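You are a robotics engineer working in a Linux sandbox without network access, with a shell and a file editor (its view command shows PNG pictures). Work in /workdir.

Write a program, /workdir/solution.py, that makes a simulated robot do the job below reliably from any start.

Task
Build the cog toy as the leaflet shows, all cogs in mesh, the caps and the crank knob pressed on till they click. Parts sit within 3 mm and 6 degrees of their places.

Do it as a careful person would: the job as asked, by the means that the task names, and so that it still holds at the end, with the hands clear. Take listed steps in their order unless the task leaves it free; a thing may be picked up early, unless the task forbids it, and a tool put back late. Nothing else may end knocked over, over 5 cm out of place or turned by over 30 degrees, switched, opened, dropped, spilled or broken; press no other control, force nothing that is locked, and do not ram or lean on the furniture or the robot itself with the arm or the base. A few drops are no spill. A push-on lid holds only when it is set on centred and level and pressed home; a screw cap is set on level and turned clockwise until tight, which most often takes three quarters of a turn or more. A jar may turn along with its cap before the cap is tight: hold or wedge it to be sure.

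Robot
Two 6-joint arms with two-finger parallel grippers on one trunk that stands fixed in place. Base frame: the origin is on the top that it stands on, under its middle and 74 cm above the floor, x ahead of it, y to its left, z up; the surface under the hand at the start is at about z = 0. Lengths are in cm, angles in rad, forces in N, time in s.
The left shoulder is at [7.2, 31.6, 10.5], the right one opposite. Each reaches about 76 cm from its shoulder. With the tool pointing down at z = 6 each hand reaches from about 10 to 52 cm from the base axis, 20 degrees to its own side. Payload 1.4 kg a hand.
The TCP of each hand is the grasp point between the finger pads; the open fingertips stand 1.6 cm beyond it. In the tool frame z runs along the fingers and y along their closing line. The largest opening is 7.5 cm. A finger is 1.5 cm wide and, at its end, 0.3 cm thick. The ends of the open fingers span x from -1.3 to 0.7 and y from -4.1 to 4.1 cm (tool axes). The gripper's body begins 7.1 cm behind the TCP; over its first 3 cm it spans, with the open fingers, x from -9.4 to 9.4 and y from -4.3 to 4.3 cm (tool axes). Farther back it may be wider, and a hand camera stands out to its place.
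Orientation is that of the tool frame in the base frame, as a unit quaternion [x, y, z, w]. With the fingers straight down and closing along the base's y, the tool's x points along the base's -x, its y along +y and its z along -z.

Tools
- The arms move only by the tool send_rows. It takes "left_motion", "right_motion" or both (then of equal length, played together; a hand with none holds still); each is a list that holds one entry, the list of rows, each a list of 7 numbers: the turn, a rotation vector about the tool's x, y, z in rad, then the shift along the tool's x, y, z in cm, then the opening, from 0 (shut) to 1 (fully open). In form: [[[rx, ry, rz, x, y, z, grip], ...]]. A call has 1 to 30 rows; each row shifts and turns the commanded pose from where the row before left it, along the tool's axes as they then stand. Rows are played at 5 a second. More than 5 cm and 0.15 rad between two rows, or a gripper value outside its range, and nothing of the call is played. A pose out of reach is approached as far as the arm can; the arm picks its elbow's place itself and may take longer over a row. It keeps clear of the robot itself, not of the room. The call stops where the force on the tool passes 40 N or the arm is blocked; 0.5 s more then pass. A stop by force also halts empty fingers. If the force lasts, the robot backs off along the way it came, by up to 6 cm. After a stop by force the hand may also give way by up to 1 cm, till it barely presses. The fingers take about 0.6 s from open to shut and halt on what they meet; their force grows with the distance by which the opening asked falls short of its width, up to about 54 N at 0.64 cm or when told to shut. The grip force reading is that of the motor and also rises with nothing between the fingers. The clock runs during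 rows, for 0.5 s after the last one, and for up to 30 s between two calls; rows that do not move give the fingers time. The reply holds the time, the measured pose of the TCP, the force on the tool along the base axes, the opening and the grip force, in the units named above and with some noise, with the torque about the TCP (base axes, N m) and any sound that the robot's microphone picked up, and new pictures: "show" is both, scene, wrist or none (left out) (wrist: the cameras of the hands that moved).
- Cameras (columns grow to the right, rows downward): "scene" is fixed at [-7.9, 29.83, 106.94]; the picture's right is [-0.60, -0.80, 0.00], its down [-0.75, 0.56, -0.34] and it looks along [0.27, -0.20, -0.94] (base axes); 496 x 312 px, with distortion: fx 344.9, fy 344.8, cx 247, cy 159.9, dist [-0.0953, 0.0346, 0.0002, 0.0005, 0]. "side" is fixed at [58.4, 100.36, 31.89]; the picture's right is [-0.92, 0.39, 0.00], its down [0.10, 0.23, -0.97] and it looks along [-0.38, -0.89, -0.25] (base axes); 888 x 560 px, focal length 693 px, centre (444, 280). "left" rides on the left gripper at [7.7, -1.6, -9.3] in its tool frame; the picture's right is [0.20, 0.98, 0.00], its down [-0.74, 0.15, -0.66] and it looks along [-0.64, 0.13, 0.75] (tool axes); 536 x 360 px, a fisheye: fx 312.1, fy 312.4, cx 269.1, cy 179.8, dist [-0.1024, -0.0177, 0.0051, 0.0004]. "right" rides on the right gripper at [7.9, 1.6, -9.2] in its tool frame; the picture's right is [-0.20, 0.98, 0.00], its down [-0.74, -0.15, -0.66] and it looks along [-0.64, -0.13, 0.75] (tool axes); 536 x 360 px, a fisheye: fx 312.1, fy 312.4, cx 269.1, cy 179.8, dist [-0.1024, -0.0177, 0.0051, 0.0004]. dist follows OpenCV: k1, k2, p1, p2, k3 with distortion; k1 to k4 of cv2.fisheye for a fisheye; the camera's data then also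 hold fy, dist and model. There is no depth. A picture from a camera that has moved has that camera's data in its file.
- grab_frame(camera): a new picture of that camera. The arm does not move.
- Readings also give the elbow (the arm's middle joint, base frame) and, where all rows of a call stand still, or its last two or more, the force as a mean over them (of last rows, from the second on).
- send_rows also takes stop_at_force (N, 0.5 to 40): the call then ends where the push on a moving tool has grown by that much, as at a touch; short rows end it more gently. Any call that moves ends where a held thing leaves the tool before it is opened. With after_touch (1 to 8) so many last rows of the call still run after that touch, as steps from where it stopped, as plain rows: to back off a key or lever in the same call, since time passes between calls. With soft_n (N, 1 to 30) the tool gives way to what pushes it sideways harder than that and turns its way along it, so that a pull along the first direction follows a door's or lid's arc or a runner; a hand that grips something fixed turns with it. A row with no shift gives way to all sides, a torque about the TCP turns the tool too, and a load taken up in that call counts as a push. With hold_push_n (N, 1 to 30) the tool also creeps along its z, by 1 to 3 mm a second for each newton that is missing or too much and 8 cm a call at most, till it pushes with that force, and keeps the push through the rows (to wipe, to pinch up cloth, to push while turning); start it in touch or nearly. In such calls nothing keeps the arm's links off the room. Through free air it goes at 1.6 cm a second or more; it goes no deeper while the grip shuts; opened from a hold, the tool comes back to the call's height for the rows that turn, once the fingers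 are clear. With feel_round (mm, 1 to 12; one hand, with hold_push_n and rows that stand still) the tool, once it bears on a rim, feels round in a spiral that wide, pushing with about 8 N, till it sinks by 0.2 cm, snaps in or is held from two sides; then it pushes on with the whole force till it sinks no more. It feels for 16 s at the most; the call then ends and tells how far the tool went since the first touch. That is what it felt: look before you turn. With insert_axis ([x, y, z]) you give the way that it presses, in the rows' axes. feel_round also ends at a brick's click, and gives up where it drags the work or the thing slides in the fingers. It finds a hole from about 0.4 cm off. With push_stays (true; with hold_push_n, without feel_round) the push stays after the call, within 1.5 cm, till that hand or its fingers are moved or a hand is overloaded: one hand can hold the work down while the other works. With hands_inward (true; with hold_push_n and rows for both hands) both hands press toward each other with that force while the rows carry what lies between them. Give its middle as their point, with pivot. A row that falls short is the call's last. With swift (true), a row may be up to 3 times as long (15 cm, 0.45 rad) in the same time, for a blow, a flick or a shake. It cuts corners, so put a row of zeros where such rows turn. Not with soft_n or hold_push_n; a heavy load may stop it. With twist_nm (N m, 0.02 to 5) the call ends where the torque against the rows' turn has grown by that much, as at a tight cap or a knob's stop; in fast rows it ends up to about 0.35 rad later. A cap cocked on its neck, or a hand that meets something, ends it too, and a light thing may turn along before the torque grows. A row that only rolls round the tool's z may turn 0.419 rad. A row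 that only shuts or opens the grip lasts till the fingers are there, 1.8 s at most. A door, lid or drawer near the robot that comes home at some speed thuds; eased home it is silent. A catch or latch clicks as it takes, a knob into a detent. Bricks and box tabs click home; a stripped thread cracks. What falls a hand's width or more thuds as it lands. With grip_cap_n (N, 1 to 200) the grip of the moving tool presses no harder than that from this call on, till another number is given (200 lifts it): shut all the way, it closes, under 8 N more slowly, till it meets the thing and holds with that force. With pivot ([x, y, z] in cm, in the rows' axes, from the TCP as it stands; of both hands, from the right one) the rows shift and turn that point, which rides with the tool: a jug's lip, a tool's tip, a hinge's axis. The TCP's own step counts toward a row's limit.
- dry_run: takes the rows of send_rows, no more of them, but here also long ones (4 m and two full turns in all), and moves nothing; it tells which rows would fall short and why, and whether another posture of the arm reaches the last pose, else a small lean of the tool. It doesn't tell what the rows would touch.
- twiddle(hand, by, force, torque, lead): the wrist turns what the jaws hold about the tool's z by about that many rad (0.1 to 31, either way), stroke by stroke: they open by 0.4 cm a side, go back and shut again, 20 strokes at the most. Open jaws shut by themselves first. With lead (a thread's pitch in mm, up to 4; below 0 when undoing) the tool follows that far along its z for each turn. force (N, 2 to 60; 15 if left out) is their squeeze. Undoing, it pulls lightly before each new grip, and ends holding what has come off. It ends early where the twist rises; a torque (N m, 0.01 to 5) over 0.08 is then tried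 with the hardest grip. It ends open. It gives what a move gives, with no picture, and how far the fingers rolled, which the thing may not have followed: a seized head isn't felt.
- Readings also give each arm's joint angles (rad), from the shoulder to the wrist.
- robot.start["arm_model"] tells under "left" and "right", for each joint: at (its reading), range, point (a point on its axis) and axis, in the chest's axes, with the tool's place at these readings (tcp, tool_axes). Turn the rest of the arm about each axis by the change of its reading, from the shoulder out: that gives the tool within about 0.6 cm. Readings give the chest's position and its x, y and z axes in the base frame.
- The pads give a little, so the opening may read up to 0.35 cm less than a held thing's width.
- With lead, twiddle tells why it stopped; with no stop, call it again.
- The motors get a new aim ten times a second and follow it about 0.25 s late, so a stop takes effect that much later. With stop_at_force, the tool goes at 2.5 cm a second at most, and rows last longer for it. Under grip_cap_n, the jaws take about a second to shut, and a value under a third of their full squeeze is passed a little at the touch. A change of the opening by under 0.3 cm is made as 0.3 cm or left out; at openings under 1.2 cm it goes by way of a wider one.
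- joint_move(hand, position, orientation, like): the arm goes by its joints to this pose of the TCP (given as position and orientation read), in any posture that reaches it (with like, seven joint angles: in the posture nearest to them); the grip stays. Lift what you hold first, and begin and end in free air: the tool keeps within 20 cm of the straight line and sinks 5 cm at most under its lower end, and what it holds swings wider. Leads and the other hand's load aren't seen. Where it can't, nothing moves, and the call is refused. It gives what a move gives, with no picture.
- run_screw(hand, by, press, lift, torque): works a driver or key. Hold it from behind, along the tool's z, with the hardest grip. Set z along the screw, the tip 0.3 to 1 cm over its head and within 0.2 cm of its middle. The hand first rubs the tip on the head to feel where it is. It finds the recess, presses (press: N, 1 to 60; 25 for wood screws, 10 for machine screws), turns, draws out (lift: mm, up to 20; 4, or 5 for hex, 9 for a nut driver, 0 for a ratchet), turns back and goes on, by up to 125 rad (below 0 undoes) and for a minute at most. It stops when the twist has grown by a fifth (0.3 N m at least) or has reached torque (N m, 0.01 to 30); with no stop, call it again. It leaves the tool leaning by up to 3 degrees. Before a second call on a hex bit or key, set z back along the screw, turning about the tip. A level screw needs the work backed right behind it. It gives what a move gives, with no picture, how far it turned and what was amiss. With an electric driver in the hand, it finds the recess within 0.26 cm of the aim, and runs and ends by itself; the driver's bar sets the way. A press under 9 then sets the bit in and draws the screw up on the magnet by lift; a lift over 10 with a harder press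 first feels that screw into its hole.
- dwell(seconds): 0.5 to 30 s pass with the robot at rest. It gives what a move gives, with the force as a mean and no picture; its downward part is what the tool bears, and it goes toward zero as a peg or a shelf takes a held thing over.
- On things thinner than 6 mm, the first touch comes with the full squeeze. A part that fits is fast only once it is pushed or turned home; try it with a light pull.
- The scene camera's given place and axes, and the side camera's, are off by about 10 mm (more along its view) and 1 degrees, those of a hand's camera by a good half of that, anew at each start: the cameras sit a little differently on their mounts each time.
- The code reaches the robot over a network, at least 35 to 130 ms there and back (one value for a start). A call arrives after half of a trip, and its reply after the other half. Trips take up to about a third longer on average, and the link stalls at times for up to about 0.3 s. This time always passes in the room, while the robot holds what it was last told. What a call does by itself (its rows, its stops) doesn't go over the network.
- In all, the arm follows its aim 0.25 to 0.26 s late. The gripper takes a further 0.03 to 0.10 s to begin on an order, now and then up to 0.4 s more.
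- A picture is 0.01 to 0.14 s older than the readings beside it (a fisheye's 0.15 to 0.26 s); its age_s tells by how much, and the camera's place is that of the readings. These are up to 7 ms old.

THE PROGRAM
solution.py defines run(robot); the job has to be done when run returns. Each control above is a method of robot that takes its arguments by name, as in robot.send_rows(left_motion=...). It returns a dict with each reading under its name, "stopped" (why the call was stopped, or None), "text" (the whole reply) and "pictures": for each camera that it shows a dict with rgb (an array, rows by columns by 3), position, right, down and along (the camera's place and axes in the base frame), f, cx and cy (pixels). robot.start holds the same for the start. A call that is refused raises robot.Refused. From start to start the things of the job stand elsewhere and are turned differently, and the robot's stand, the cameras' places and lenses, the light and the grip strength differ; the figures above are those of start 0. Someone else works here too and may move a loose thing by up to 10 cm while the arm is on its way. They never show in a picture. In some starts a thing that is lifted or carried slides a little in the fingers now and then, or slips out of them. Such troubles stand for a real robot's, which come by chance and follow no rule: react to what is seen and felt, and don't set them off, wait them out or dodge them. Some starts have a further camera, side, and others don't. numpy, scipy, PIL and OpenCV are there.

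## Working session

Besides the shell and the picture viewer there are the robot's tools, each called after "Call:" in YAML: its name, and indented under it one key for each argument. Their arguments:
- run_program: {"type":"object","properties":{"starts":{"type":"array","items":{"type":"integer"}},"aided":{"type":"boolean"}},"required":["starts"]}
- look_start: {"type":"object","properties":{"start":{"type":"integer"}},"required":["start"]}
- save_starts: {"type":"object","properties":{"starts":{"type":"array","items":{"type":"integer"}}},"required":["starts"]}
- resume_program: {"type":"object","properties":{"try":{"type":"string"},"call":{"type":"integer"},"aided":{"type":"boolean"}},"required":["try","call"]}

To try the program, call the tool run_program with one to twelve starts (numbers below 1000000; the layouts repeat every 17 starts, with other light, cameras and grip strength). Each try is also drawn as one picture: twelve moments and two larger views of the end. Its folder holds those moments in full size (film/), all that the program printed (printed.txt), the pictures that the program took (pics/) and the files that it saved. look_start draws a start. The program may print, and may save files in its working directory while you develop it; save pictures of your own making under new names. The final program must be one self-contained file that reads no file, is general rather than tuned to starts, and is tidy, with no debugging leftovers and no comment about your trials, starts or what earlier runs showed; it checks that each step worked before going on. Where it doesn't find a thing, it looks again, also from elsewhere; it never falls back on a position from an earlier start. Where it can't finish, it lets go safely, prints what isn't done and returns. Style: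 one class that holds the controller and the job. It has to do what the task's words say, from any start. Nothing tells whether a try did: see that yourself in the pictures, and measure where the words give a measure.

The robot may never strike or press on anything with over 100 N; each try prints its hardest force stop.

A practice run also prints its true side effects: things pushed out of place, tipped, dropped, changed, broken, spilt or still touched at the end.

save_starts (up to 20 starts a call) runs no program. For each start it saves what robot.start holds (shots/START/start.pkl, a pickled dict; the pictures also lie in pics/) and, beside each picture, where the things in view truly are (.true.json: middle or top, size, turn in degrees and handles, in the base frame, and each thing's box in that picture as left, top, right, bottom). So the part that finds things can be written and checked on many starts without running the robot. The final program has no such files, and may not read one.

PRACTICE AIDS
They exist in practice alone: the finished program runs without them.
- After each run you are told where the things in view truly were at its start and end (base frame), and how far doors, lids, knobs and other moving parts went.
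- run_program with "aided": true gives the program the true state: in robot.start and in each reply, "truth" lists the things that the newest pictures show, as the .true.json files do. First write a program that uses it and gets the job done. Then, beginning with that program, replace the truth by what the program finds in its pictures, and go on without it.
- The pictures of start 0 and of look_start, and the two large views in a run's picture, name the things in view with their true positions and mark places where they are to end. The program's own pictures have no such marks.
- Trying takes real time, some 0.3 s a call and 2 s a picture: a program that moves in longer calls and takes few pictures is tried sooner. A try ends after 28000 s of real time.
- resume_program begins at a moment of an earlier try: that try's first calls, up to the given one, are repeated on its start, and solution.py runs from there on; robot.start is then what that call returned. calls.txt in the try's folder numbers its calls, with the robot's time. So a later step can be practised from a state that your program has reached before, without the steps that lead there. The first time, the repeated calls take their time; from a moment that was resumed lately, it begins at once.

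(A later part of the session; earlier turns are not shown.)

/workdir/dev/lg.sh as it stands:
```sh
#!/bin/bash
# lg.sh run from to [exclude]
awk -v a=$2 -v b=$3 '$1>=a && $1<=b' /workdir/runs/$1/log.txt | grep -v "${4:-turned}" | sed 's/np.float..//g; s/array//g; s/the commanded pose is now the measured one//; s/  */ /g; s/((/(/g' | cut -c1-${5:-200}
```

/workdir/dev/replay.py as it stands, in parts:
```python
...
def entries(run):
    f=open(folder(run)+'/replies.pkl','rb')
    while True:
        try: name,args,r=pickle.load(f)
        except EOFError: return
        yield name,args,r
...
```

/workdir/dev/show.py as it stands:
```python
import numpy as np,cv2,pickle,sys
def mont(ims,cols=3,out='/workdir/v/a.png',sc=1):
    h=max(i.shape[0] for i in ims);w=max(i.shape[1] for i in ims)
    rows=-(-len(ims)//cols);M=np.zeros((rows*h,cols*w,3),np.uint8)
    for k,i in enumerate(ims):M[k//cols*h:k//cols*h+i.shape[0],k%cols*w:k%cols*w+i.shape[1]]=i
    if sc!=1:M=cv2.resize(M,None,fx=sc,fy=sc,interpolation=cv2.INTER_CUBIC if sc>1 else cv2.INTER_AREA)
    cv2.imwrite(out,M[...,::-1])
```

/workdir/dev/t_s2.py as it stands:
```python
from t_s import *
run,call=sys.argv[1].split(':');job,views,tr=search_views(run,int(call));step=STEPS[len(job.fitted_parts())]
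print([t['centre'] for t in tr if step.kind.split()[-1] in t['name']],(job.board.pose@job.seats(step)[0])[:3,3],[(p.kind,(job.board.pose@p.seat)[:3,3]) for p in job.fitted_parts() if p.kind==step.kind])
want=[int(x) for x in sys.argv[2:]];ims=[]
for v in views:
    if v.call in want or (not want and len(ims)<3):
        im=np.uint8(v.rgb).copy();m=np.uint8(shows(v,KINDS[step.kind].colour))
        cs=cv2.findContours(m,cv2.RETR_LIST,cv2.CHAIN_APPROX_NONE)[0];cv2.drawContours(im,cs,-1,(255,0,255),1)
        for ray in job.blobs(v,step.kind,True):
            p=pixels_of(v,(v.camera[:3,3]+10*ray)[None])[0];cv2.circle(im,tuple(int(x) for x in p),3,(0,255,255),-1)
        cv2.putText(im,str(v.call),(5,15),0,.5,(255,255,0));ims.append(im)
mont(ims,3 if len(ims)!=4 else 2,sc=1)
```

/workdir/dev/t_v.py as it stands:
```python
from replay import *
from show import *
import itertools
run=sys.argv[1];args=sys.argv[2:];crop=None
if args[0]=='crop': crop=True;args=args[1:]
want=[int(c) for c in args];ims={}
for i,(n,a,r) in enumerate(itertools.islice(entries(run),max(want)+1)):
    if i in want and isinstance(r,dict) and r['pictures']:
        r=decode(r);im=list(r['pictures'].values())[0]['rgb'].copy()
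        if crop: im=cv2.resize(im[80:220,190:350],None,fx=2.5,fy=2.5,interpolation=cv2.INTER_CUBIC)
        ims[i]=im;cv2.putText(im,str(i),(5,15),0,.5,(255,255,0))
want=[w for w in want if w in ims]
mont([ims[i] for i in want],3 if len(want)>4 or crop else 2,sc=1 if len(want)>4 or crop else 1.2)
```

Call:
run_program:
  starts: [11,15,1,4,5,7]
  aided: true

```text
start 11: the program ran to its end; ended at 862 s after 556 calls; force stops 0; side effects: none; picture: runs/020_start11/film.png
truly, at the start (base frame, cm): cog board middle [27.3, -11.8, 3.7], turned -93.0 degrees; red cog middle [38.1, -36.4, 1.1], turned 75.0 degrees; tall spacer middle [45.1, -17.7, 1.2], turned -79.0 degrees; yellow cog middle [31.1, 14.2, 1.4], turned 177.0 degrees; short spacer middle [50.8, 4.2, 0.5], turned 148.0 degrees; green cog middle [17.6, -44.8, 1.1], turned -165.0 degrees; short spacer middle [24.7, 31.4, 0.5], turned 125.0 degrees; blue cog middle [15.2, 21.1, 1.1], turned -103.0 degrees; short spacer middle [39.7, -51.1, 0.5], turned -178.0 degrees; purple cog middle [54.2, -38.5, 1.1], turned -47.0 degrees; short spacer middle [47.1, -50.6, 0.5], turned 37.0 degrees; axle cap middle [45.9, -6.0, 0.8], turned -36.0 degrees; axle cap middle [40.0, -12.2, 0.8], turned -12.0 degrees; axle cap middle [48.8, 14.0, 0.8], turned 37.0 degrees; axle cap middle [14.8, -29.7, 0.8], turned 72.0 degrees; axle cap middle [24.9, -44.2, 0.8], turned -57.0 degrees
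truly, at the end (base frame, cm): cog board middle [27.3, -11.8, 3.7], turned -93.0 degrees; red cog middle [28.6, -3.0, 5.5], turned -96.0 degrees; tall spacer middle [28.5, -3.0, 3.2], turned -22.0 degrees; yellow cog middle [25.6, -8.4, 4.3], turned 174.0 degrees; short spacer middle [26.7, -17.0, 2.5], turned 159.0 degrees; green cog middle [30.1, -12.6, 4.0], turned -3.0 degrees; short spacer middle [29.4, -21.8, 2.5], turned -64.0 degrees; blue cog middle [26.7, -17.0, 4.0], turned -35.0 degrees; short spacer middle [25.6, -8.3, 2.5], turned -160.0 degrees; purple cog middle [29.4, -21.8, 4.0], turned -3.0 degrees; short spacer middle [30.2, -12.5, 2.5], turned 20.0 degrees; axle cap middle [30.1, -12.5, 5.9], turned -115.0 degrees; axle cap middle [25.7, -8.4, 6.4], turned 15.0 degrees; axle cap middle [26.7, -16.9, 5.9], turned -145.0 degrees; axle cap middle [29.4, -21.8, 5.9], turned -154.0 degrees; axle cap middle [28.5, -3.0, 7.4], turned 45.0 degrees
The cog toy is built.
injected ['54 short spacer', '135 short spacer', '237 green cog', '255 green cog', '293 yellow cog', '354 red cog', '400 red cog']
117 the short spacer can not be put on as it is he; 159 no hand can take the short spacer; 401 injected: the held thing left the tool

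start 15: the program ran to its end; ended at 736 s after 495 calls; force stops 0; side effects: none; picture: runs/020_start15/film.png
truly, at the start (base frame, cm): cog board middle [29.9, -13.1, 3.7], turned -90.0 degrees; red cog middle [24.6, -53.1, 1.1], turned 3.0 degrees; tall spacer middle [42.6, -3.1, 1.2], turned 119.0 degrees; yellow cog middle [36.2, 12.6, 1.4], turned 12.0 degrees; short spacer middle [37.2, 4.9, 0.5], turned 76.0 degrees; green cog middle [18.9, -36.5, 1.1], turned -176.0 degrees; short spacer middle [12.0, 17.6, 0.5], turned -137.0 degrees; blue cog middle [35.5, 34.5, 1.1], turned -99.0 degrees; short spacer middle [15.7, -12.2, 0.5], turned -33.0 degrees; purple cog middle [37.5, -40.7, 1.1], turned 178.0 degrees; short spacer middle [24.2, -30.5, 0.5], turned -10.0 degrees; axle cap middle [49.8, 20.0, 0.8], turned -54.0 degrees; axle cap middle [19.6, 22.3, 0.8], turned 169.0 degrees; axle cap middle [24.0, 10.8, 0.8], turned -152.0 degrees; axle cap middle [48.4, -30.2, 0.8], turned -175.0 degrees; axle cap middle [47.2, -26.0, 0.8], turned 98.0 degrees
truly, at the end (base frame, cm): cog board middle [29.9, -13.1, 3.7], turned -90.0 degrees; red cog middle [30.7, -4.3, 5.5], turned -3.0 degrees; tall spacer middle [30.7, -4.3, 3.2], turned 136.0 degrees; yellow cog middle [28.1, -9.8, 4.3], turned -135.0 degrees; green cog middle [32.8, -13.6, 4.0], turned -106.0 degrees; short spacer middle [32.5, -23.0, 2.5], turned -165.0 degrees; blue cog middle [29.7, -18.2, 4.0], turned 147.0 degrees; purple cog middle [32.5, -22.9, 4.0], turned -34.0 degrees; short spacer middle [32.8, -13.7, 2.5], turned 54.0 degrees; axle cap middle [32.6, -23.0, 5.9], turned -174.0 degrees; axle cap middle [29.6, -18.2, 5.9], turned 65.0 degrees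; axle cap middle [32.8, -13.7, 5.9], turned -92.0 degrees; axle cap middle [28.1, -9.8, 6.4], turned -53.0 degrees; axle cap middle [30.7, -4.3, 7.4], turned 9.0 degrees; crank knob middle [33.4, -4.4, 7.6], turned -138.0 degrees; orange two-by-three brick middle [32.9, 82.2, 1.2], turned -89.0 degrees
The cog toy is built.
injected ['54 short spacer', '91 short spacer', '179 green cog', '199 green cog', '255 blue cog', '273 purple cog', '292 purple cog']

start 1: the program ran to its end; ended at 759 s after 440 calls; force stops 0; side effects: none; picture: runs/020_start1/film.png
truly, at the start (base frame, cm): cog board middle [26.5, -12.8, 3.7], turned -92.0 degrees; red cog middle [22.0, -36.6, 1.1], turned 11.0 degrees; tall spacer middle [9.5, 10.4, 1.2], turned -100.0 degrees; yellow cog middle [11.3, -3.6, 1.4], turned -73.0 degrees; short spacer middle [28.8, 13.9, 0.5], turned -50.0 degrees; green cog middle [32.9, -37.4, 1.1], turned -152.0 degrees; short spacer middle [42.7, -0.3, 0.5], turned -28.0 degrees; blue cog middle [33.8, 29.2, 1.1], turned 119.0 degrees; short spacer middle [41.0, -33.6, 0.5], turned 111.0 degrees; purple cog middle [53.6, -48.8, 1.1], turned -124.0 degrees; short spacer middle [49.1, -16.0, 0.5], turned 61.0 degrees; axle cap middle [48.2, 8.2, 0.8], turned -8.0 degrees; axle cap middle [42.9, 11.3, 0.8], turned 0.0 degrees; axle cap middle [47.1, 29.4, 0.8], turned -46.0 degrees; axle cap middle [32.1, -47.1, 0.8], turned 165.0 degrees; axle cap middle [54.9, -39.6, 0.8], turned 4.0 degrees
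truly, at the end (base frame, cm): cog board middle [26.5, -12.8, 3.7], turned -92.0 degrees; red cog middle [22.0, -36.6, 1.1], turned 11.0 degrees; tall spacer middle [27.6, -4.1, 3.2], turned -161.0 degrees; yellow cog middle [24.9, -9.5, 4.3], turned 126.0 degrees; short spacer middle [24.9, -9.5, 2.5], turned 176.0 degrees; green cog middle [29.4, -13.5, 4.0], turned -118.0 degrees; short spacer middle [28.9, -22.8, 2.5], turned -163.0 degrees; blue cog middle [23.1, -19.4, 3.1], turned -21.0 degrees; short spacer middle [29.4, -13.5, 2.5], turned -167.0 degrees; purple cog middle [53.6, -48.8, 1.1], turned -124.0 degrees; short spacer middle [26.0, -18.0, 2.5], turned -31.0 degrees; axle cap middle [48.2, 8.2, 0.8], turned -8.0 degrees; axle cap middle [42.9, 11.3, 0.8], turned 0.0 degrees; axle cap middle [47.1, 29.4, 0.8], turned -46.0 degrees; axle cap middle [32.1, -47.1, 0.8], turned 165.0 degrees; axle cap middle [54.9, -39.6, 0.8], turned 4.0 degrees
Stopped because the fingers missed the blue cog. Not put on: blue cog at axle 4, purple cog at axle 5, red cog at axle 1, cap at axle 1, cap at axle 2, cap at axle 3, cap at axle 4, cap at axle 5, knob at axle 1.
injected ['53 short spacer', '95 short spacer', '205 yellow cog', '259 blue cog']
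342 the fingers missed the blue cog

start 4: the program ran to its end; ended at 898 s after 562 calls; force stops 0; side effects: none; picture: runs/020_start4/film.png
truly, at the start (base frame, cm): cog board middle [29.9, -13.5, 3.7], turned -90.0 degrees; red cog middle [14.3, -17.0, 1.1], turned -83.0 degrees; tall spacer middle [38.7, 14.7, 1.2], turned -175.0 degrees; yellow cog middle [34.6, 29.7, 1.4], turned -29.0 degrees; short spacer middle [40.1, 10.0, 0.5], turned -73.0 degrees; green cog middle [25.0, -52.8, 1.1], turned 26.0 degrees; short spacer middle [35.7, 5.4, 0.5], turned -39.0 degrees; blue cog middle [25.5, 14.6, 1.1], turned -29.0 degrees; short spacer middle [34.7, -33.4, 0.5], turned 160.0 degrees; purple cog middle [18.8, -36.3, 1.1], turned 144.0 degrees; short spacer middle [53.7, -43.0, 0.5], turned 63.0 degrees; axle cap middle [44.1, 15.0, 0.8], turned -173.0 degrees; axle cap middle [18.0, -2.5, 0.8], turned -49.0 degrees; axle cap middle [17.8, 22.9, 0.8], turned -82.0 degrees; axle cap middle [34.7, -37.6, 0.8], turned 63.0 degrees; axle cap middle [46.3, -30.1, 0.8], turned 99.0 degrees
truly, at the end (base frame, cm): cog board middle [29.5, -13.8, 3.7], turned -90.0 degrees; red cog middle [30.3, -4.9, 5.5], turned 127.0 degrees; tall spacer middle [30.3, -5.0, 3.2], turned -119.0 degrees; yellow cog middle [27.7, -10.4, 4.3], turned 99.0 degrees; short spacer middle [32.1, -23.7, 2.5], turned -119.0 degrees; green cog middle [32.3, -14.4, 4.0], turned 100.0 degrees; short spacer middle [32.4, -14.4, 2.5], turned -149.0 degrees; blue cog middle [29.1, -19.0, 4.0], turned 8.0 degrees; short spacer middle [27.7, -10.4, 2.5], turned 174.0 degrees; purple cog middle [32.2, -23.7, 4.0], turned -149.0 degrees; short spacer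 middle [29.2, -19.0, 2.5], turned -16.0 degrees; axle cap middle [29.1, -19.0, 5.9], turned 128.0 degrees; axle cap middle [30.3, -5.0, 7.4], turned -153.0 degrees; axle cap middle [32.1, -23.7, 5.9], turned 13.0 degrees; axle cap middle [27.7, -10.5, 6.4], turned 125.0 degrees; axle cap middle [32.4, -14.4, 5.9], turned -154.0 degrees
The cog toy is built.
injected ['94 short spacer', '126 tall spacer', '144 tall spacer', '172 green cog', '216 blue cog', '324 cap', '381 cap']
145 injected: the held thing left the tool

start 5: the program ran to its end; ended at 1135 s after 709 calls; force stops 1, the hardest at 41 N; side effects: none; picture: runs/020_start5/film.png
truly, at the start (base frame, cm): cog board middle [33.1, -11.7, 3.7], turned -92.0 degrees; red cog middle [21.9, -41.1, 1.1], turned -97.0 degrees; tall spacer middle [7.4, -8.1, 1.2], turned 75.0 degrees; yellow cog middle [25.1, 19.9, 1.4], turned 14.0 degrees; short spacer middle [49.8, -13.1, 0.5], turned -124.0 degrees; green cog middle [23.2, -58.0, 1.1], turned 75.0 degrees; short spacer middle [36.2, 34.6, 0.5], turned -158.0 degrees; blue cog middle [39.9, 15.9, 1.1], turned 111.0 degrees; short spacer middle [44.7, -25.1, 0.5], turned 152.0 degrees; purple cog middle [53.2, -52.7, 1.1], turned 73.0 degrees; short spacer middle [31.3, -30.5, 0.5], turned -41.0 degrees; axle cap middle [47.7, 4.0, 0.8], turned 16.0 degrees; axle cap middle [37.5, 23.6, 0.8], turned -109.0 degrees; axle cap middle [26.1, 28.1, 0.8], turned 66.0 degrees; axle cap middle [11.4, -16.0, 0.8], turned -138.0 degrees; axle cap middle [46.7, -56.0, 0.8], turned 22.0 degrees
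truly, at the end (base frame, cm): cog board middle [31.5, -9.5, 3.7], turned -104.0 degrees; red cog middle [34.3, -1.2, 5.5], turned -10.0 degrees; tall spacer middle [34.4, -1.2, 3.2], turned 58.0 degrees; yellow cog middle [30.5, -5.9, 4.3], turned -80.0 degrees; short spacer middle [34.1, -10.8, 2.5], turned -11.0 degrees; green cog middle [34.2, -10.8, 4.0], turned 153.0 degrees; short spacer middle [31.6, -19.8, 2.5], turned 39.0 degrees; blue cog middle [29.9, -14.5, 4.0], turned -72.0 degrees; short spacer middle [30.5, -5.9, 2.5], turned 167.0 degrees; purple cog middle [31.6, -19.8, 4.0], turned -59.0 degrees; short spacer middle [29.9, -14.5, 2.5], turned -72.0 degrees; axle cap middle [31.7, -19.8, 5.9], turned -100.0 degrees; axle cap middle [30.5, -5.9, 6.4], turned 103.0 degrees; axle cap middle [29.9, -14.5, 5.9], turned -112.0 degrees; axle cap middle [34.3, -1.1, 7.4], turned 173.0 degrees; axle cap middle [34.1, -10.8, 5.9], turned 68.0 degrees
The cog toy is built.
injected ['80 short spacer', '111 short spacer', '203 yellow cog', '301 red cog', '327 cap', '330 cap', '532 knob']
328 injected: the held thing left the tool; 356 the board could not be measured; 368 the board could not be measured; 380 the board could not be measured; 386 stopped in row 6 (left hand): the force on the; 390 left hand out of reach, approached as far as t; 401 the board was not where it had been; 664 the knob does not go on

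start 7: the program ran to its end; ended at 728 s after 407 calls; force stops 0; side effects: none; picture: runs/020_start7/film.png
truly, at the start (base frame, cm): cog board middle [26.2, -1.2, 3.7], turned -179.0 degrees; red cog middle [18.9, -23.7, 1.1], turned 62.0 degrees; tall spacer middle [15.1, 17.1, 1.2], turned -99.0 degrees; yellow cog middle [3.4, 14.7, 1.4], turned -151.0 degrees; short spacer middle [51.0, 22.3, 0.5], turned 55.0 degrees; green cog middle [59.9, -29.3, 1.1], turned 157.0 degrees; short spacer middle [36.4, 27.9, 0.5], turned -33.0 degrees; blue cog middle [31.7, 14.3, 1.1], turned 144.0 degrees; short spacer middle [44.0, -17.6, 0.5], turned 61.0 degrees; purple cog middle [24.5, -45.2, 1.1], turned 0.0 degrees; short spacer middle [29.3, -14.7, 0.5], turned -170.0 degrees; axle cap middle [44.7, -4.7, 0.8], turned 147.0 degrees; axle cap middle [41.8, 14.5, 0.8], turned 7.0 degrees; axle cap middle [46.0, 9.3, 0.8], turned -100.0 degrees; axle cap middle [49.0, -0.6, 0.8], turned -15.0 degrees; axle cap middle [34.1, -40.5, 0.8], turned -115.0 degrees
truly, at the end (base frame, cm): cog board middle [26.2, -1.1, 3.7], turned -179.0 degrees; red cog middle [18.9, -23.7, 1.1], turned 62.0 degrees; tall spacer middle [35.0, -1.8, 3.2], turned 16.0 degrees; yellow cog middle [3.4, 14.7, 1.4], turned -151.0 degrees; short spacer middle [29.6, 0.7, 2.5], turned -47.0 degrees; green cog middle [30.8, -6.9, 3.1], turned -108.0 degrees; short spacer middle [21.0, -0.9, 2.5], turned -84.0 degrees; blue cog middle [31.7, 14.3, 1.1], turned 144.0 degrees; short spacer middle [16.3, -3.9, 2.5], turned 124.0 degrees; purple cog middle [24.5, -45.2, 1.1], turned 0.0 degrees; short spacer middle [25.7, -4.0, 2.5], turned -154.0 degrees; axle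 cap middle [44.7, -4.7, 0.8], turned 147.0 degrees; axle cap middle [41.8, 14.5, 0.8], turned 7.0 degrees; axle cap middle [46.0, 9.3, 0.8], turned -100.0 degrees; axle cap middle [49.0, -0.6, 0.8], turned -15.0 degrees; axle cap middle [34.1, -40.5, 0.8], turned -115.0 degrees
Stopped because the fingers missed the green cog. Not put on: green cog at axle 3, yellow cog at axle 2, blue cog at axle 4, purple cog at axle 5, red cog at axle 1, cap at axle 1, cap at axle 2, cap at axle 3, cap at axle 4, cap at axle 5, knob at axle 1.
injected ['68 short spacer', '124 short spacer', '163 tall spacer', '217 green cog']
233 the fingers missed the green cog; 250 the fingers missed the green cog; 265 the fingers missed the green cog; 280 the fingers missed the green cog; 295 the fingers missed the green cog; 312 the fingers missed the green cog; 328 the fingers missed the green cog; 344 the fingers missed the green cog; 360 the fingers missed the green cog; 376 the fingers missed the green cog; 390 the fingers miss
```

```bash
cd /workdir; dev/lg.sh 020_start7 217 252 "turned\|travel" 190; echo; dev/lg.sh 020_start1 259 300 "turned\|travel" 170 | head -40
```

```text
217 INJECT green cog [26.11, -4.51, 11.78]
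217 REPLY {'stopped': 'injected: the held thing left the tool'} opening 0.0
219 TROUBLE the green cog slipped out of the fingers
219 == search green cog
226 seat [0.94 0.94 0.94] [0. 0. 0.]
226 new green cog [31.26 -7.31 4.22] upright 0.72 True
226 seen [31.26 -7.31 4.22] upright True 0.72 0.57
226 seen [31.33 -7.46 3.97] upright True 0.75 0.6
226 seen [31.32 -7.39 3.87] upright True 0.79 0.64
226 == green cog 2 free ([31.32, -7.39, 2.77]), 'upright', (0.6)) right board open 4.1 lean 0.0 tilts 0 0
229 hover (0.68), 160, ([-0.14, -0.07, 0.21, -0.01, -0. , -0. ]), ([0.04, 0.03, 0.09])) [0. 0.]
230 glide [-0.04 -0.07 -2.5 ] miss [0.18 0.04 0.12] [ 0.24 -0.21 0.02] F [1.2, 0.2, 0.0]
231 glide [-0.18 -0.04 -0.92] miss [-0.04 -0.08 0.11] [-0.06 0.13 -0.33] F [0.3, -0.4, 0.6]
232 gripped 0.0
233 TROUBLE the fingers missed the green cog
234 glide [0. 0. 2.] miss [-0.11 -0.07 -0.43] [-0.52 0.52 0.01] F [-1.2, 0.0, -0.7]
234 == search green cog
241 seat [0.97 0.62 1. ] [0. 0. 0.]
241 new green cog [31.19 -7.56 3.87] upright 0.71 True
241 seen [31.19 -7.56 3.87] upright True 0.71 0.56
241 seen [31.14 -7.47 4.05] upright True 0.71 0.56
241 seen [31.18 -7.3 3.96] upright True 0.72 0.57
241 == green cog 2 free ([31.15, -7.3 , 2.86]), 'upright', (0.8)) left board open 4.1 lean -0.02 tilts 9 10
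246 hover (0.61), 159, ([ 0.1 , -0.08, 0.31, -0.01, -0.02, -0.01]), ([0.03, 0.03, 0.07])) [0. 0.]
247 glide [-0.07 -0.29 -2.33] miss [ 0.08 -0.01 -0.41] [0.23 0.27 0.37] F [1.8, -1.5, 1.2]
248 glide [-0.08 0.01 -0.39] miss [-0.1 0.03 0.03] [ 0.14 0.04 -0.16] F [0.7, -1.0, 0.0]
249 gripped 0.0
250 TROUBLE the fingers missed the green cog
250 == search green cog

259 INJECT blue cog [26.04, -18.15, 10.79]
259 REPLY {'stopped': 'injected: the held thing left the tool'} opening 0.0
261 TROUBLE the blue cog slipped out of the fingers
261 == search blue cog
268 seat [0.97 0.97 0.97] [0.44 0.38 0.34]
276 seat [0.97 0.97 0.97 1. 1. 0.94 1. ] [0.44 0.38 0.34 0.44 0.38 0.31 0.41]
298 seat [0. 0. 0. 0.56 1. 0.94 1. 1. 1. 0.94 0. ] [0. 0. 0. 0.19 0.41 0.34 0.44 0.44 0.44 0.44 0. ]
```

```bash
cd /workdir; dev/lg.sh 020_start5 320 404 "turned\|travel" 170 | head -70; cd dev; python t_v.py 020_start5 $(grep -E "  (held|hover|board) " ../runs/020_start5/log.txt | awk '$1>320 && $1<404 {print $1}' | uniq | head -6)
```

```text
320 glide [0. 0. 3.5] miss [-0.06 -0.02 -0.22] [-0.39 0.21 0.25] F [0.4, -1.2, -1.7]
320 == cap 0 held ([ 11.6 , -15.75, 3.26]), 'upright', (0.5)) right board open 1.9 lean -0.01 tilts 1 0
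323 glide [ 0.19 -0.44 -1.15] miss [ 0.06 -0.15 -0.31] [-0.15 -0.04 -0.29] F [0.7, 0.2, 1.3]
323 held 0.83 0 18 [0. 0.01 0.02 0. 0. 0. ]
323 board 0.82 558 [ 0.02 -0.05 -0. 0. 0. 0. ] [0.01 0.02 0.02]
324 glide [-0.05 0.08 -0.05] miss [ 0.03 -0.04 0.09] [0.09 0.28 0.01] F [-0.1, -0.2, -0.2]
325 glide [-0.03 0.04 -0.39] miss [ 0.06 -0.05 0.03] [ 0.13 0.14 -0.29] F [0.7, 1.2, -0.2]
326 glide [ 0. 0. -1.28] miss [-0.04 0.01 0.17] [ 0. -0. 0.] F [1.0, 0.3, 3.0]
327 INJECT cap [34.41, -3.38, 7.08]
327 REPLY {'stopped': 'injected: the held thing left the tool', 'heard': 'snap'} opening 2.43
328 glide [ 0. 0. -2.2] miss [-0. 0.01 0.86] [ 1.09 -0.65 0. ] F [-0.4, -0.7, 5.7]
328 TROUBLE injected: the held thing left the tool
329 glide [0. 0. 2.] miss [ 0.04 -0.15 -1.9 ] [-1.38 0.98 -0.19] F [-0.6, -0.4, -2.0]
330 INJECT cap [34.62, -3.45, 9.84]
330 REPLY {'stopped': 'injected: the held thing left the tool'} opening 0.0
332 == search cap
340 seat [0.88 0.94 0.94] [0.81 0.69 0.88]
340 new cap [34.02 -2.54 7.74] lying 0.91 True
340 seen [34.02 -2.54 7.74] lying True 0.91 0.76
340 seen [34.35 -2.29 7.59] upright True 0.92 0.77
340 seen [25.41 28.79 0.72] upright False 1.0 1.0
340 seen [47.53 5.07 0.75] upright False 1.0 1.0
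340 seen [47.58 5.08 0.75] upright False 1.0 1.0
340 == cap 0 free ([34.38, -2.24, 6.84]), 'upright', (1.1)) left board open 3.7 lean 0.07 tilts 9 10
343 hover (1.0), 37, ([-0.08, -0.03, -0.14, -0.03, 0.09, 0. ]), ([0.09, 0.1 , 0.18])) [ 0.33 -0.33]
344 glide [ 0.11 -0.16 -2.69] miss [-0.27 -0.18 0.45] [-0.04 -1.04 -0.06] F [-0.2, -0.1, -0.1]
345 glide [ 0.27 0.18 -1.25] miss [-0.04 -0.06 0.01] [-0.1 0.17 0.22] F [0.1, -0.8, 0.8]
346 gripped 1.95
347 glide [0. 0. 3.5] miss [ 0.35 -0.08 -2.3 ] [ 2.25 1.06 -0.15] F [-0.2, 0.2, -6.8]
347 == cap 0 held ([34.51, -2.31, 7.91]), 'upright', (0.5)) left board open 1.9 lean -0.02 tilts 5 10
350 glide [ 0.42 -0.5 -0.23] miss [-0.3 0.52 0.1 ] [1.43 0.33 0.11] F [0.7, 0.0, -5.2]
350 held 0.86 0 24 [0.1 0.1 0.07 0. 0.06 0. ]
350 board 0.4 907 [ 0.1 0.03 -0.02 0. -0. 0. ] [0.03 0.03 0.04]
356 TROUBLE the board could not be measured
356 == cap 0 held ([29.33, -3.86, 10.05]), 'upright', (1.3)) left board open 2.0 lean -0.0 tilts 15 14
359 glide [ 0.32 0.51 -1.4 ] miss [-0.12 -0.18 0.59] [-0.87 0.01 -0.35] F [-0.1, 1.1, -2.6]
359 held 0.98 0 25 [ 0.07 0.03 -0.04 0. 0.09 0. ]
359 board 0.41 703 [-0.66 0.19 -0.3 0.01 0. 0.03] [0.02 0.04 0.04]
368 TROUBLE the board could not be measured
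368 == cap 0 held ([26.1 , -6.78, 9.56]), 'upright', (2.5)) left board open 1.9 lean 0.0 tilts 15 19
371 glide [ 0.92 -0.02 -0.03] miss [-0.02 0.49 0.08] [0.61 0.08 0.7 ] F [-0.6, 0.9, -6.1]
371 held 0.93 0 25 [ 0.03 -0.06 0.09 -0. 0.04 0. ]
371 board 0.4 882 [ 0.01 0.09 -0. 0. -0. -0. ] [0.03 0.03 0.03]
380 TROUBLE the board could not be measured
380 == cap 0 held ([25.42, -6.45, 9.4 ]), 'upright', (3.2)) left [19.5 0. 0. ] open 1.9 lean -0.0 tilts 13 21
382 held 0.7 0 26 [0.19 0.08 0.02 0. 0.01 0. ]
383 glide [-3.15 3.92 -5.78] miss [ 2.68 -3.61 5.22] [-11.91 -7.61 0.82] F [5.5, -0.3, 18.4]
384 glide [-2.68 3.61 -5.22] miss [ 2.4 -3.54 4.59] [-11.74 -8.58 0.12] F [8.1, 1.7, 31.0]
385 REPLY {'stopped': 'stopped in row 6 (left hand): the force on the tool passed its limit at 41 N (the readings are from after the stop); ', 'stops so far': '1, the har
386 REPLY {'stops so far': '1, the hardest at 41 N'} opening 1.95
386 glide [-2.4 3.54 -4.59] miss [ 2.99 -4.07 5.77] [-13.73 -10.45 0.7 ] F [1.4, 2.7, 3.4]
386 TROUBLE stopped in row 6 (left hand): the force on the tool passed its limit at 41 N (the readings are from after the stop); 
386 == cap 0 held ([22.92, -4.62, 6.65]), 'upright', (3.2)) left [13.5 -6. 0. ] open 1.9 lean 0.04 tilts 39 21
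388 REPLY {'stops so far': '1, the hardest at 41 N'} opening 1.98
388 held 0.74 0 24 [-0.23 -0.09 -0.13 0. -0.1 -0. ]
389 REPLY {'left hand out of reach, approached as far as the arm can': "row 8 (row 8: the arm would meet the robot's body; short by 0.9 cm and 0.035 rad)", 'stops so far'
390 REPLY {'stops so far': '1, the hardest at 41 N'} opening 2.04
390 glide [-4.62 0.51 -6.31] miss [ 2.58 -1.39 4.99] [-8.4 -9.02 0.29] F [15.0, 10.3, 29.5]
390 TROUBLE left hand out of reach, approached as far as the arm can
390 == cap 0 held ([16.43, -7.71, 5.77]), 'upright', (2.7)) left board open 2.0 lean 0.16 tilts 25 15
392 REPLY {'heard': 'pop', 'stops so far': '1, the hardest at 41 N'} opening 1.95
393 REPLY {'stops so far': '1, the hardest at 41 N'} opening 1.95
393 glide [15.48 4.78 2.99] miss [ 3.4 1.91 -2.51] [ 12.83 -12.78 -6.16] F [-6.2, -1.5, 6.1]
393 held 0.94 0 20 [-0.29 0.06 -0.14 0. -0.08 -0. ]
393 board 0.37 331 [-0.16 0.01 0.14 -0. -0. -0. ] [0.03 0.03 0.04]
395 REPLY {'stops so far': '1, the hardest at 41 N'} opening 1.95
398 REPLY {'stops so far': '1, the hardest at 41 N'} opening 1.95
401 REPLY {'stops so far': '1, the hardest at 41 N'} opening 1.95
401 TROUBLE the board was not where it had been
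401 == cap 0 held ([26.72, -6.97, 10.08]), 'upright', (2.5)) left board open 1.9 lean -0.0 tilts 14 11
```

View /workdir/v/a.png

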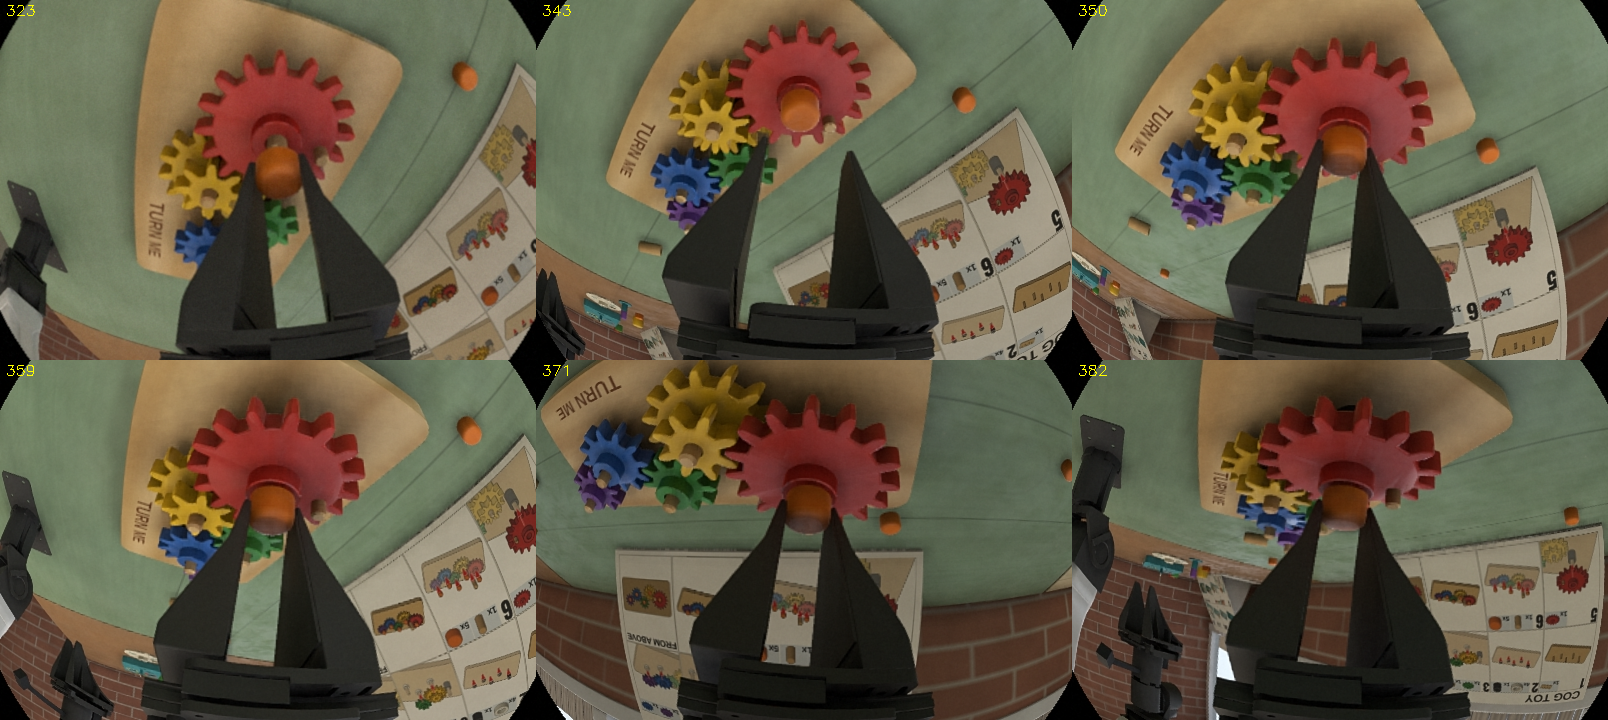

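```bash
cd /workdir; sed -i 's/s\/the commanded pose is now the measured one\/\/;/s\/the commanded pose is now the measured one\/\/; \/REPLY {.stops so far\/d;/' dev/lg.sh; dev/lg.sh 020_start5 532 709 "turned\|travel\|glide\|  board" 150 | head -60; cd dev;  python t_s2.py 020_start7:219 >/dev/null; cp ../v/a.png ../v/b.png; python t_s2.py 020_start1:261 > /dev/null; python - <<'E'
import cv2,numpy as np
a,b=cv2.imread('/workdir/v/a.png'),cv2.imread('/workdir/v/b.png');cv2.imwrite('/workdir/v/a.png',np.vstack([b,a]))
E
cd ..; for r in runs/01[589]* runs/020*; do grep -A1 "gripped" $r/log.txt | grep glide | sed 's/.*miss \[//; s/\].*//' | awk '{print $3}'; done | sort -n | awk '{a[NR]=$1} END{print NR,a[1],a[2],a[3],a[4],a[5],a[6],a[int(NR/20)],a[int(NR/2)]}'
```

```text
532 INJECT knob [37.52, -2.43, 12.1]
532 REPLY {'stopped': 'injected: the held thing left the tool', 'stops so far': '1, the hardest at 41 N'} opening 0.0
534 TROUBLE the knob slipped out of the fingers
534 == search knob
546 seat [1. 1. 1.] [0.25 0.06 0.34]
546 new knob [ 25.77 -16.21 1.99] upright 0.85 True
546 seen [ 25.77 -16.21 1.99] upright True 0.85 0.7
546 new knob [44.45 -7.76 0.81] lying 0.96 False
546 seen [44.45 -7.76 0.81] lying False 0.96 0.96
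546 seen [44.3 -7.68 0.74] lying False 1.0 1.0
546 == knob 0 free ([ 26.78, -16.49, 0.29]), 'upright', (2.1)) left board open 3.4 lean 0.23 tilts 16 20
553 hover (0.33), 25, ([ 0.05, -0.01, 0.45, 0.02, -0.24, 0.16]), ([0.21, 0.16, 0.35])) [0. 0.]
553 == knob 0 free ([44.71, -5.72, 0.73]), 'lying', (8.4)) right [18.24 11.86 0.13] open 3.4 lean -0.0 tilts 44 38
560 hover (1.0), 48, ([ 0.21, 0.17, 0.08, 0. , -0. , -0. ]), ([0.05, 0.14, 0.05])) [ 0.08 -0.08]
560 == knob 0 free ([44.08, -9.46, 0.81]), 'lying', (8.7)) left [21.14 35.76 0.13] open 3.4 lean 0.0 tilts 44 38
564 hover (0.96), 48, ([-0.04, -0.34, -0.1 , 0. , -0. , 0.01]), ([0.02, 0.13, 0.06])) [ 0.35 -0.35]
567 gripped 1.63
568 == knob 0 held ([43.95, -9.74, 3.03]), 'lying', (5.4)) left [21.14 35.76 0.13] open 1.6 lean -0.01 tilts 44 38
570 held 0.99 0 21 [-0.19 0.06 -0.07 0. 0.01 -0. ]
574 == knob 0 free ([20.99, 36.18, 0. ]), 'upright', (1.0)) left board open 3.4 lean 0.0 tilts 10 10
577 hover (0.88), 48, ([ 0.12, -0.24, -0.02, -0. , -0. , -0. ]), ([0.03, 0.02, 0.09])) [ 0.75 -0.75]
580 gripped 1.65
581 == knob 0 held ([21.03, 36.02, 3.08]), 'upright', (0.9)) left board open 1.6 lean 0.0 tilts 10 10
584 held 0.99 0 25 [-0.04 0.12 0.03 0.01 -0.03 -0. ]
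589 REPLY {'the left tool went since the first touch': [-0.04, -0.12, -0.03], 'stops so far': '1, the hardest at 41 N'} opening 1.65
589 felt [ 0.06 -0.21 0.5 ]
600 held 0.55 0 25 [ 0.09 -0.02 -0.1 0. 0.04 0. ]
614 held 0.73 0 24 [-0.09 0.06 0.03 -0.01 -0.01 -0. ]
632 held 0.6 0 25 [ 0.05 -0.03 -0.02 -0. 0.01 0. ]
647 held 0.6 0 25 [-0.03 -0. -0.01 -0. 0. 0. ]
664 TROUBLE the knob does not go on
665 == knob 0 held ([37.7 , 0.25, 8.71]), 'upright', (3.3)) left [18. 12. 0.] open 1.7 lean -0.0 tilts 10 9
669 held 0.45 None 0 [0. 0. 0. 0. 0. 0.]
673 == knob 0 free ([17.9 , 11.95, 0. ]), 'upright', (1.3)) left board open 3.4 lean 0.0 tilts 10 10
676 hover (0.26), 48, ([ 0.07, -0.09, 0.01, 0. , -0. , 0. ]), ([0.05, 0.06, 0.09])) [ 1.13 -1.13]
676 new knob [17.29 6.67 0.8 ] lying 0.91 False
676 seen [17.29 6.67 0.8 ] lying False 0.91 0.91
676 == knob 0 free ([17.41, 4.68, 0.79]), 'lying', (11.3)) left [24. 26.72 0.13] open 3.4 lean -0.0 tilts 44 38
678 hover (0.98), 48, ([ 0.07, -0.17, -0.01, 0. , -0. , -0. ]), ([0.03, 0.13, 0.05])) [ 0.15 -0.15]
681 gripped 1.63
682 == knob 0 held ([17.48, 4.58, 3.75]), 'lying', (5.7)) left [24. 26.72 0.13] open 1.6 lean -0.01 tilts 44 38
685 held 0.98 0 18 [-0.15 0.1 -0.07 0.01 0.05 0. ]
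689 == knob 0 free ([24.18, 27.13, 0. ]), 'upright', (1.3)) left board open 3.4 lean 0.0 tilts 10 10
692 hover (1.0), 48, ([ 0.06, -0.29, -0.04, -0. , 0. , -0. ]), ([0.06, 0.01, 0.08])) [ 0.53 -0.53]
695 gripped 1.65
696 == knob 0 held ([24.04, 26.87, 3.3 ]), 'upright', (1.1)) left board open 1.6 lean -0.0 tilts 10 10
699 held 0.93 0 30 [-0.02 0.09 0.03 0.01 -0.01 -0. ]
704 REPLY {'heard': 'snap', 'stops so far': '1, the hardest at 41 N'} opening 1.65
487 -2.83 -2.3 -1.43 -1.42 -1.25 -1.21 -0.83 -0.49
```

View /workdir/v/a.png

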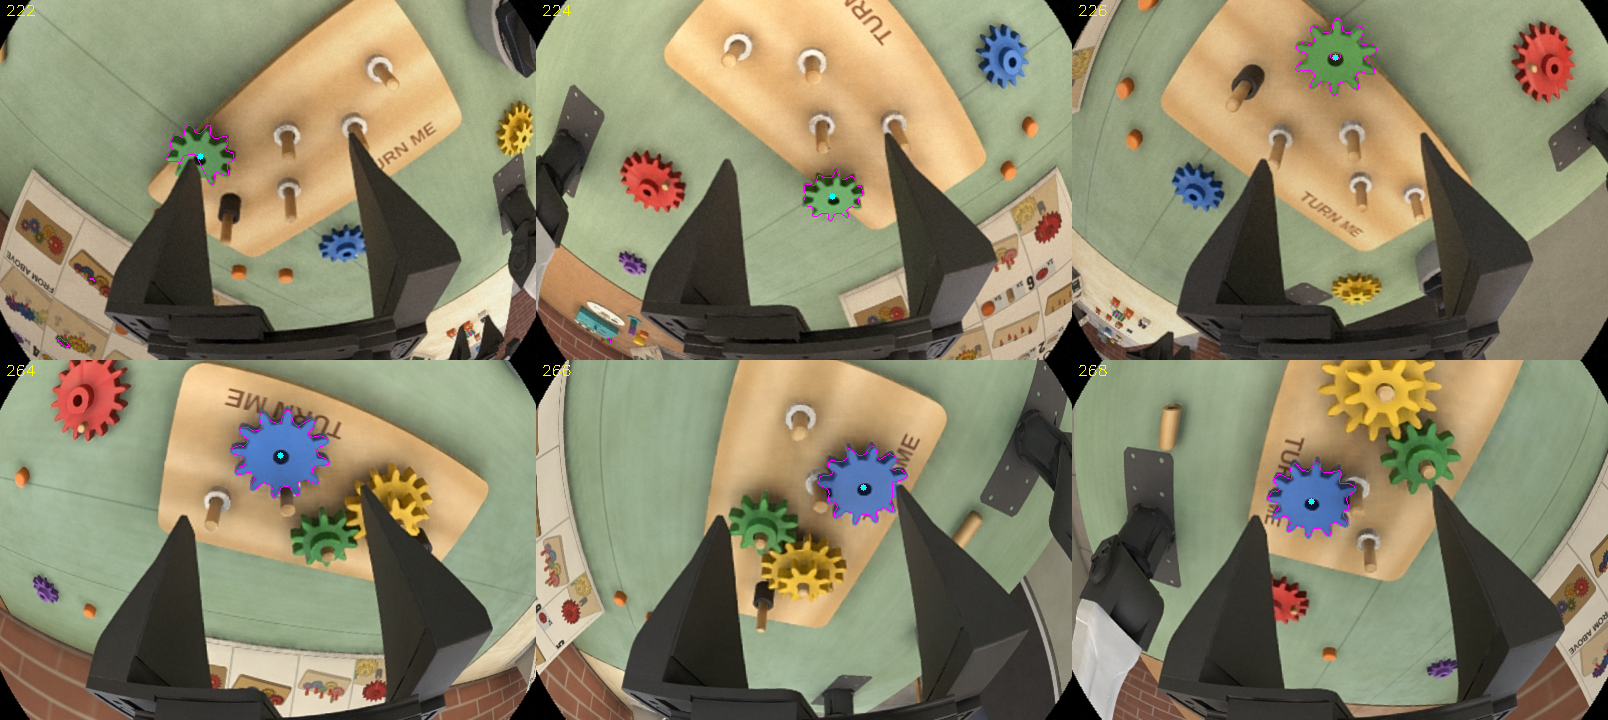

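```bash
cd /workdir; dev/lg.sh 020_start5 581 618 "travel" 150 | head -48; dev/lg.sh 020_start5 699 705 "travel\|turned" 150; cd dev; python t_v.py 020_start5 crop 564 577 584 600 692 699; python - <<'E'
from replay import *
for i,(n,a,r) in enumerate(entries('020_start5')):
    if i in (577,584,600,614,699) : print(i,[(t['name'],t['centre'],t.get('yaw',t.get('turn'))) for t in r['truth'] if 'knob' in t['name'] or 'red' in t['name']], r['left_position'])
E
```

```text
581 glide [0. 0. 3.5] miss [-0.04 0.04 -0.4 ] [-0.08 0.26 -0.21] F [0.0, 0.9, -0.2]
581 == knob 0 held ([21.03, 36.02, 3.08]), 'upright', (0.9)) left board open 1.6 lean 0.0 tilts 10 10
584 glide [-0.28 0.02 -1.06] miss [-0.18 -0.04 -0.39] [ 0.27 0.11 -0.28] F [0.5, -1.4, 0.7]
584 held 0.99 0 25 [-0.04 0.12 0.03 0.01 -0.03 -0. ]
584 purple cog turned -0.0 0.94 106
584 green cog turned -0.3 0.88 103
584 blue cog turned 0.3 0.91 53
584 red cog turned -0.5 0.82 139
584 board 0.87 709 [-0.01 -0.08 0.08 -0. -0. 0. ] [0.01 0.02 0.02]
585 glide [-0.02 0.07 0.11] miss [ 0.06 -0.02 0.05] [ 0.1 0.12 -0.24] F [1.0, -0.7, -0.1]
586 glide [-0.06 0.02 -0.35] miss [-0. -0.07 0.12] [ 0.12 0.1 -0.25] F [-0.1, -0.8, -0.4]
587 glide [ 0. 0. -1.47] miss [-0.03 0.06 0.7 ] [-0.21 -0.72 -0.07] F [0.6, -0.8, 2.5]
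588 glide [0. 0. 0.35] miss [ 0.01 0.03 -0.33] [-0.12 -0.02 0.1 ] F [-0.2, -0.4, 0.3]
589 REPLY {'the left tool went since the first touch': [-0.04, -0.12, -0.03], 'stops so far': '1, the hardest at 41 N'} opening 1.65
589 felt [ 0.06 -0.21 0.5 ]
590 glide [ 0. 0. -2.2] miss [-0. 0.11 2.01] [-0.19 -1.93 0.05] F [-3.3, 1.6, 12.4]
591 glide [ 0. 0. -1.2] miss [-0.05 -0.03 1.12] [ 0.01 -1.06 -0.15] F [-4.6, 0.9, 16.3]
592 glide [ 0. 0. -1.2] miss [-0.05 -0.05 1.11] [-0.03 -1.53 -0.16] F [-6.5, 2.3, 19.9]
593 glide [ 0. 0. -1.2] miss [0.29 0.01 1.06] [-0.07 -1.65 0.31] F [-8.5, 2.5, 23.0]
594 glide [ 0. 0. -1.2] miss [0.07 0. 0.97] [ 0.07 -1.67 0.12] F [-8.5, 3.8, 25.3]
595 glide [ 0. 0. -1.2] miss [ 0.53 -0.38 0.23] [-0.86 -1.48 0.19] F [-7.0, 4.0, 23.8]
596 glide [ 0. 0. -1.2] miss [-0.02 0.06 0.71] [ 0.36 -0.64 0.15] F [-8.5, 5.3, 27.8]
597 glide [ 0. 0. -1.2] miss [-0.03 0.02 0.98] [ 0.67 -1.53 0.02] F [-9.9, 6.6, 31.3]
598 glide [0. 0. 7.83] miss [ 0.58 -0.17 -6.73] [-1.8 7.89 -0.45] F [-1.4, 1.0, 6.7]
599 glide [0. 0. 3.4] miss [-0.65 -0.08 -3.11] [ 1.53 4.66 -0.65] F [-0.3, 0.0, -0.1]
600 glide [-0.47 0.72 2.51] miss [-0.12 -0.25 -0.79] [-0.03 0.8 -0.19] F [-0.2, -0.9, -0.9]
600 held 0.55 0 25 [ 0.09 -0.02 -0.1 0. 0.04 0. ]
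600 purple cog turned 0.2 0.94 108
600 green cog turned 0.1 0.84 101
600 blue cog turned 0.3 0.85 52
600 red cog turned -3.4 0.86 138
600 board 0.85 656 [ 0.06 0.05 0.04 0. -0. 0. ] [0.02 0.01 0.02]
601 glide [0.22 0.22 0.27] miss [-0.05 -0.07 0.16] [-0.38 0.06 0.03] F [-0.3, -0.5, -0.3]
602 glide [ 0.05 0.07 -0.46] miss [-0.04 -0.06 0.33] [-0.5 0.04 -0.09] F [0.7, -0.4, 0.3]
603 glide [ 0. 0. -1.68] miss [0.03 0.06 0.46] [ 0.03 -0.16 0.12] F [-0.1, 0.4, 0.3]
604 glide [ 0. 0. -2.2] miss [ 0.26 -0.07 1.32] [-0.7 -1.29 0.1 ] F [-0.3, -0.5, 5.7]
605 glide [ 0. 0. -1.2] miss [-0.03 0.02 1.11] [ 0.13 -1.15 0.09] F [-1.7, -0.2, 11.9]
606 glide [ 0. 0. -1.2] miss [-0.03 0.05 1.13] [-0.91 -0.64 -0.1 ] F [-3.4, 1.0, 13.9]
607 glide [ 0. 0. -1.2] miss [-0.07 0.01 1.1 ] [-0.18 -0.76 -0.05] F [-5.7, 1.3, 17.0]
608 glide [ 0. 0. -1.2] miss [-0.04 -0. 1.13] [-0.33 -1.24 -0.15] F [-7.0, 1.4, 21.8]
609 glide [ 0. 0. -1.2] miss [-0.03 -0.02 1.08] [ 0.14 -1.25 0.01] F [-9.3, 2.7, 24.0]
610 glide [ 0. 0. -1.2] miss [0.02 0.07 0.68] [ 0.05 -0.25 0.02] F [-9.5, 2.9, 27.1]
611 glide [ 0. 0. -1.2] miss [0.02 0. 1.02] [ 0.79 -1.72 0.12] F [-12.3, 3.5, 31.1]
612 glide [0. 0. 8.21] miss [ 0.59 -0.13 -7.1 ] [-0.55 6.19 -0.22] F [-1.8, 1.1, 4.2]
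613 glide [0. 0. 3.11] miss [-0.11 0.47 -1.93] [2.63 2.5 0.31] F [-0.2, 1.2, -0.5]
614 glide [-0.57 -0.4 1.33] miss [ 0.3 0.24 -0.31] [0.39 0.23 0.18] F [-0.1, 0.8, 0.2]
614 held 0.73 0 24 [-0.09 0.06 0.03 -0.01 -0.01 -0. ]
614 purple cog turned -0.3 0.94 107
699 glide [-0.28 0.18 -0.95] miss [-0.06 0.02 -0.4 ] [0.34 0.49 0.14] F [0.5, -1.7, 0.1]
699 held 0.93 0 30 [-0.02 0.09 0.03 0.01 -0.01 -0. ]
699 board 0.85 902 [-0.31 0.07 0.03 0. 0. 0.03] [0.01 0.02 0.02]
700 glide [-0.47 -0.98 0.04] miss [-0.07 0.13 0.52] [-0.61 -0.6 -0.62] F [-0.2, 0.8, 0.3]
701 glide [ 0.07 -0.13 -0.82] miss [-0.01 0. -0.06] [-0.08 0.28 -0.21] F [0.8, 0.2, -0.3]
702 glide [ 0. 0. -1.28] miss [ 0.07 -0.05 0.05] [ 0.01 0.04 -0. ] F [0.8, -0.5, 2.1]
703 glide [ 0. 0. -2.2] miss [-0.04 0.07 2.02] [-1.27 -1.27 -0. ] F [1.0, -0.3, 7.7]
704 REPLY {'heard': 'snap', 'stops so far': '1, the hardest at 41 N'} opening 1.65
704 glide [ 0. 0. -1.2] miss [-0.04 0.03 1.07] [-0.5 -0.68 0.11] F [0.2, 0.4, 11.7]
705 glide [0. 0. 2.74] miss [ 0.02 -0.01 -2.51] [1.16 1.3 0.1 ] F [-2.0, 2.4, 0.8]
577 [('red cog', [34.8, -1.3, 5.5], 3.0)] [22.19, 36.0, 7.39]
584 [('red cog', [34.8, -1.3, 5.5], 3.0)] [36.97, -2.29, 11.77]
600 [('red cog', [34.8, -1.3, 5.5], 0.0)] [36.94, -2.38, 11.48]
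614 [('red cog', [34.8, -1.3, 5.5], 5.0)] [37.34, -2.05, 11.81]
699 [('red cog', [34.3, -1.2, 5.5], -10.0)] [37.2, -1.16, 11.41]
```

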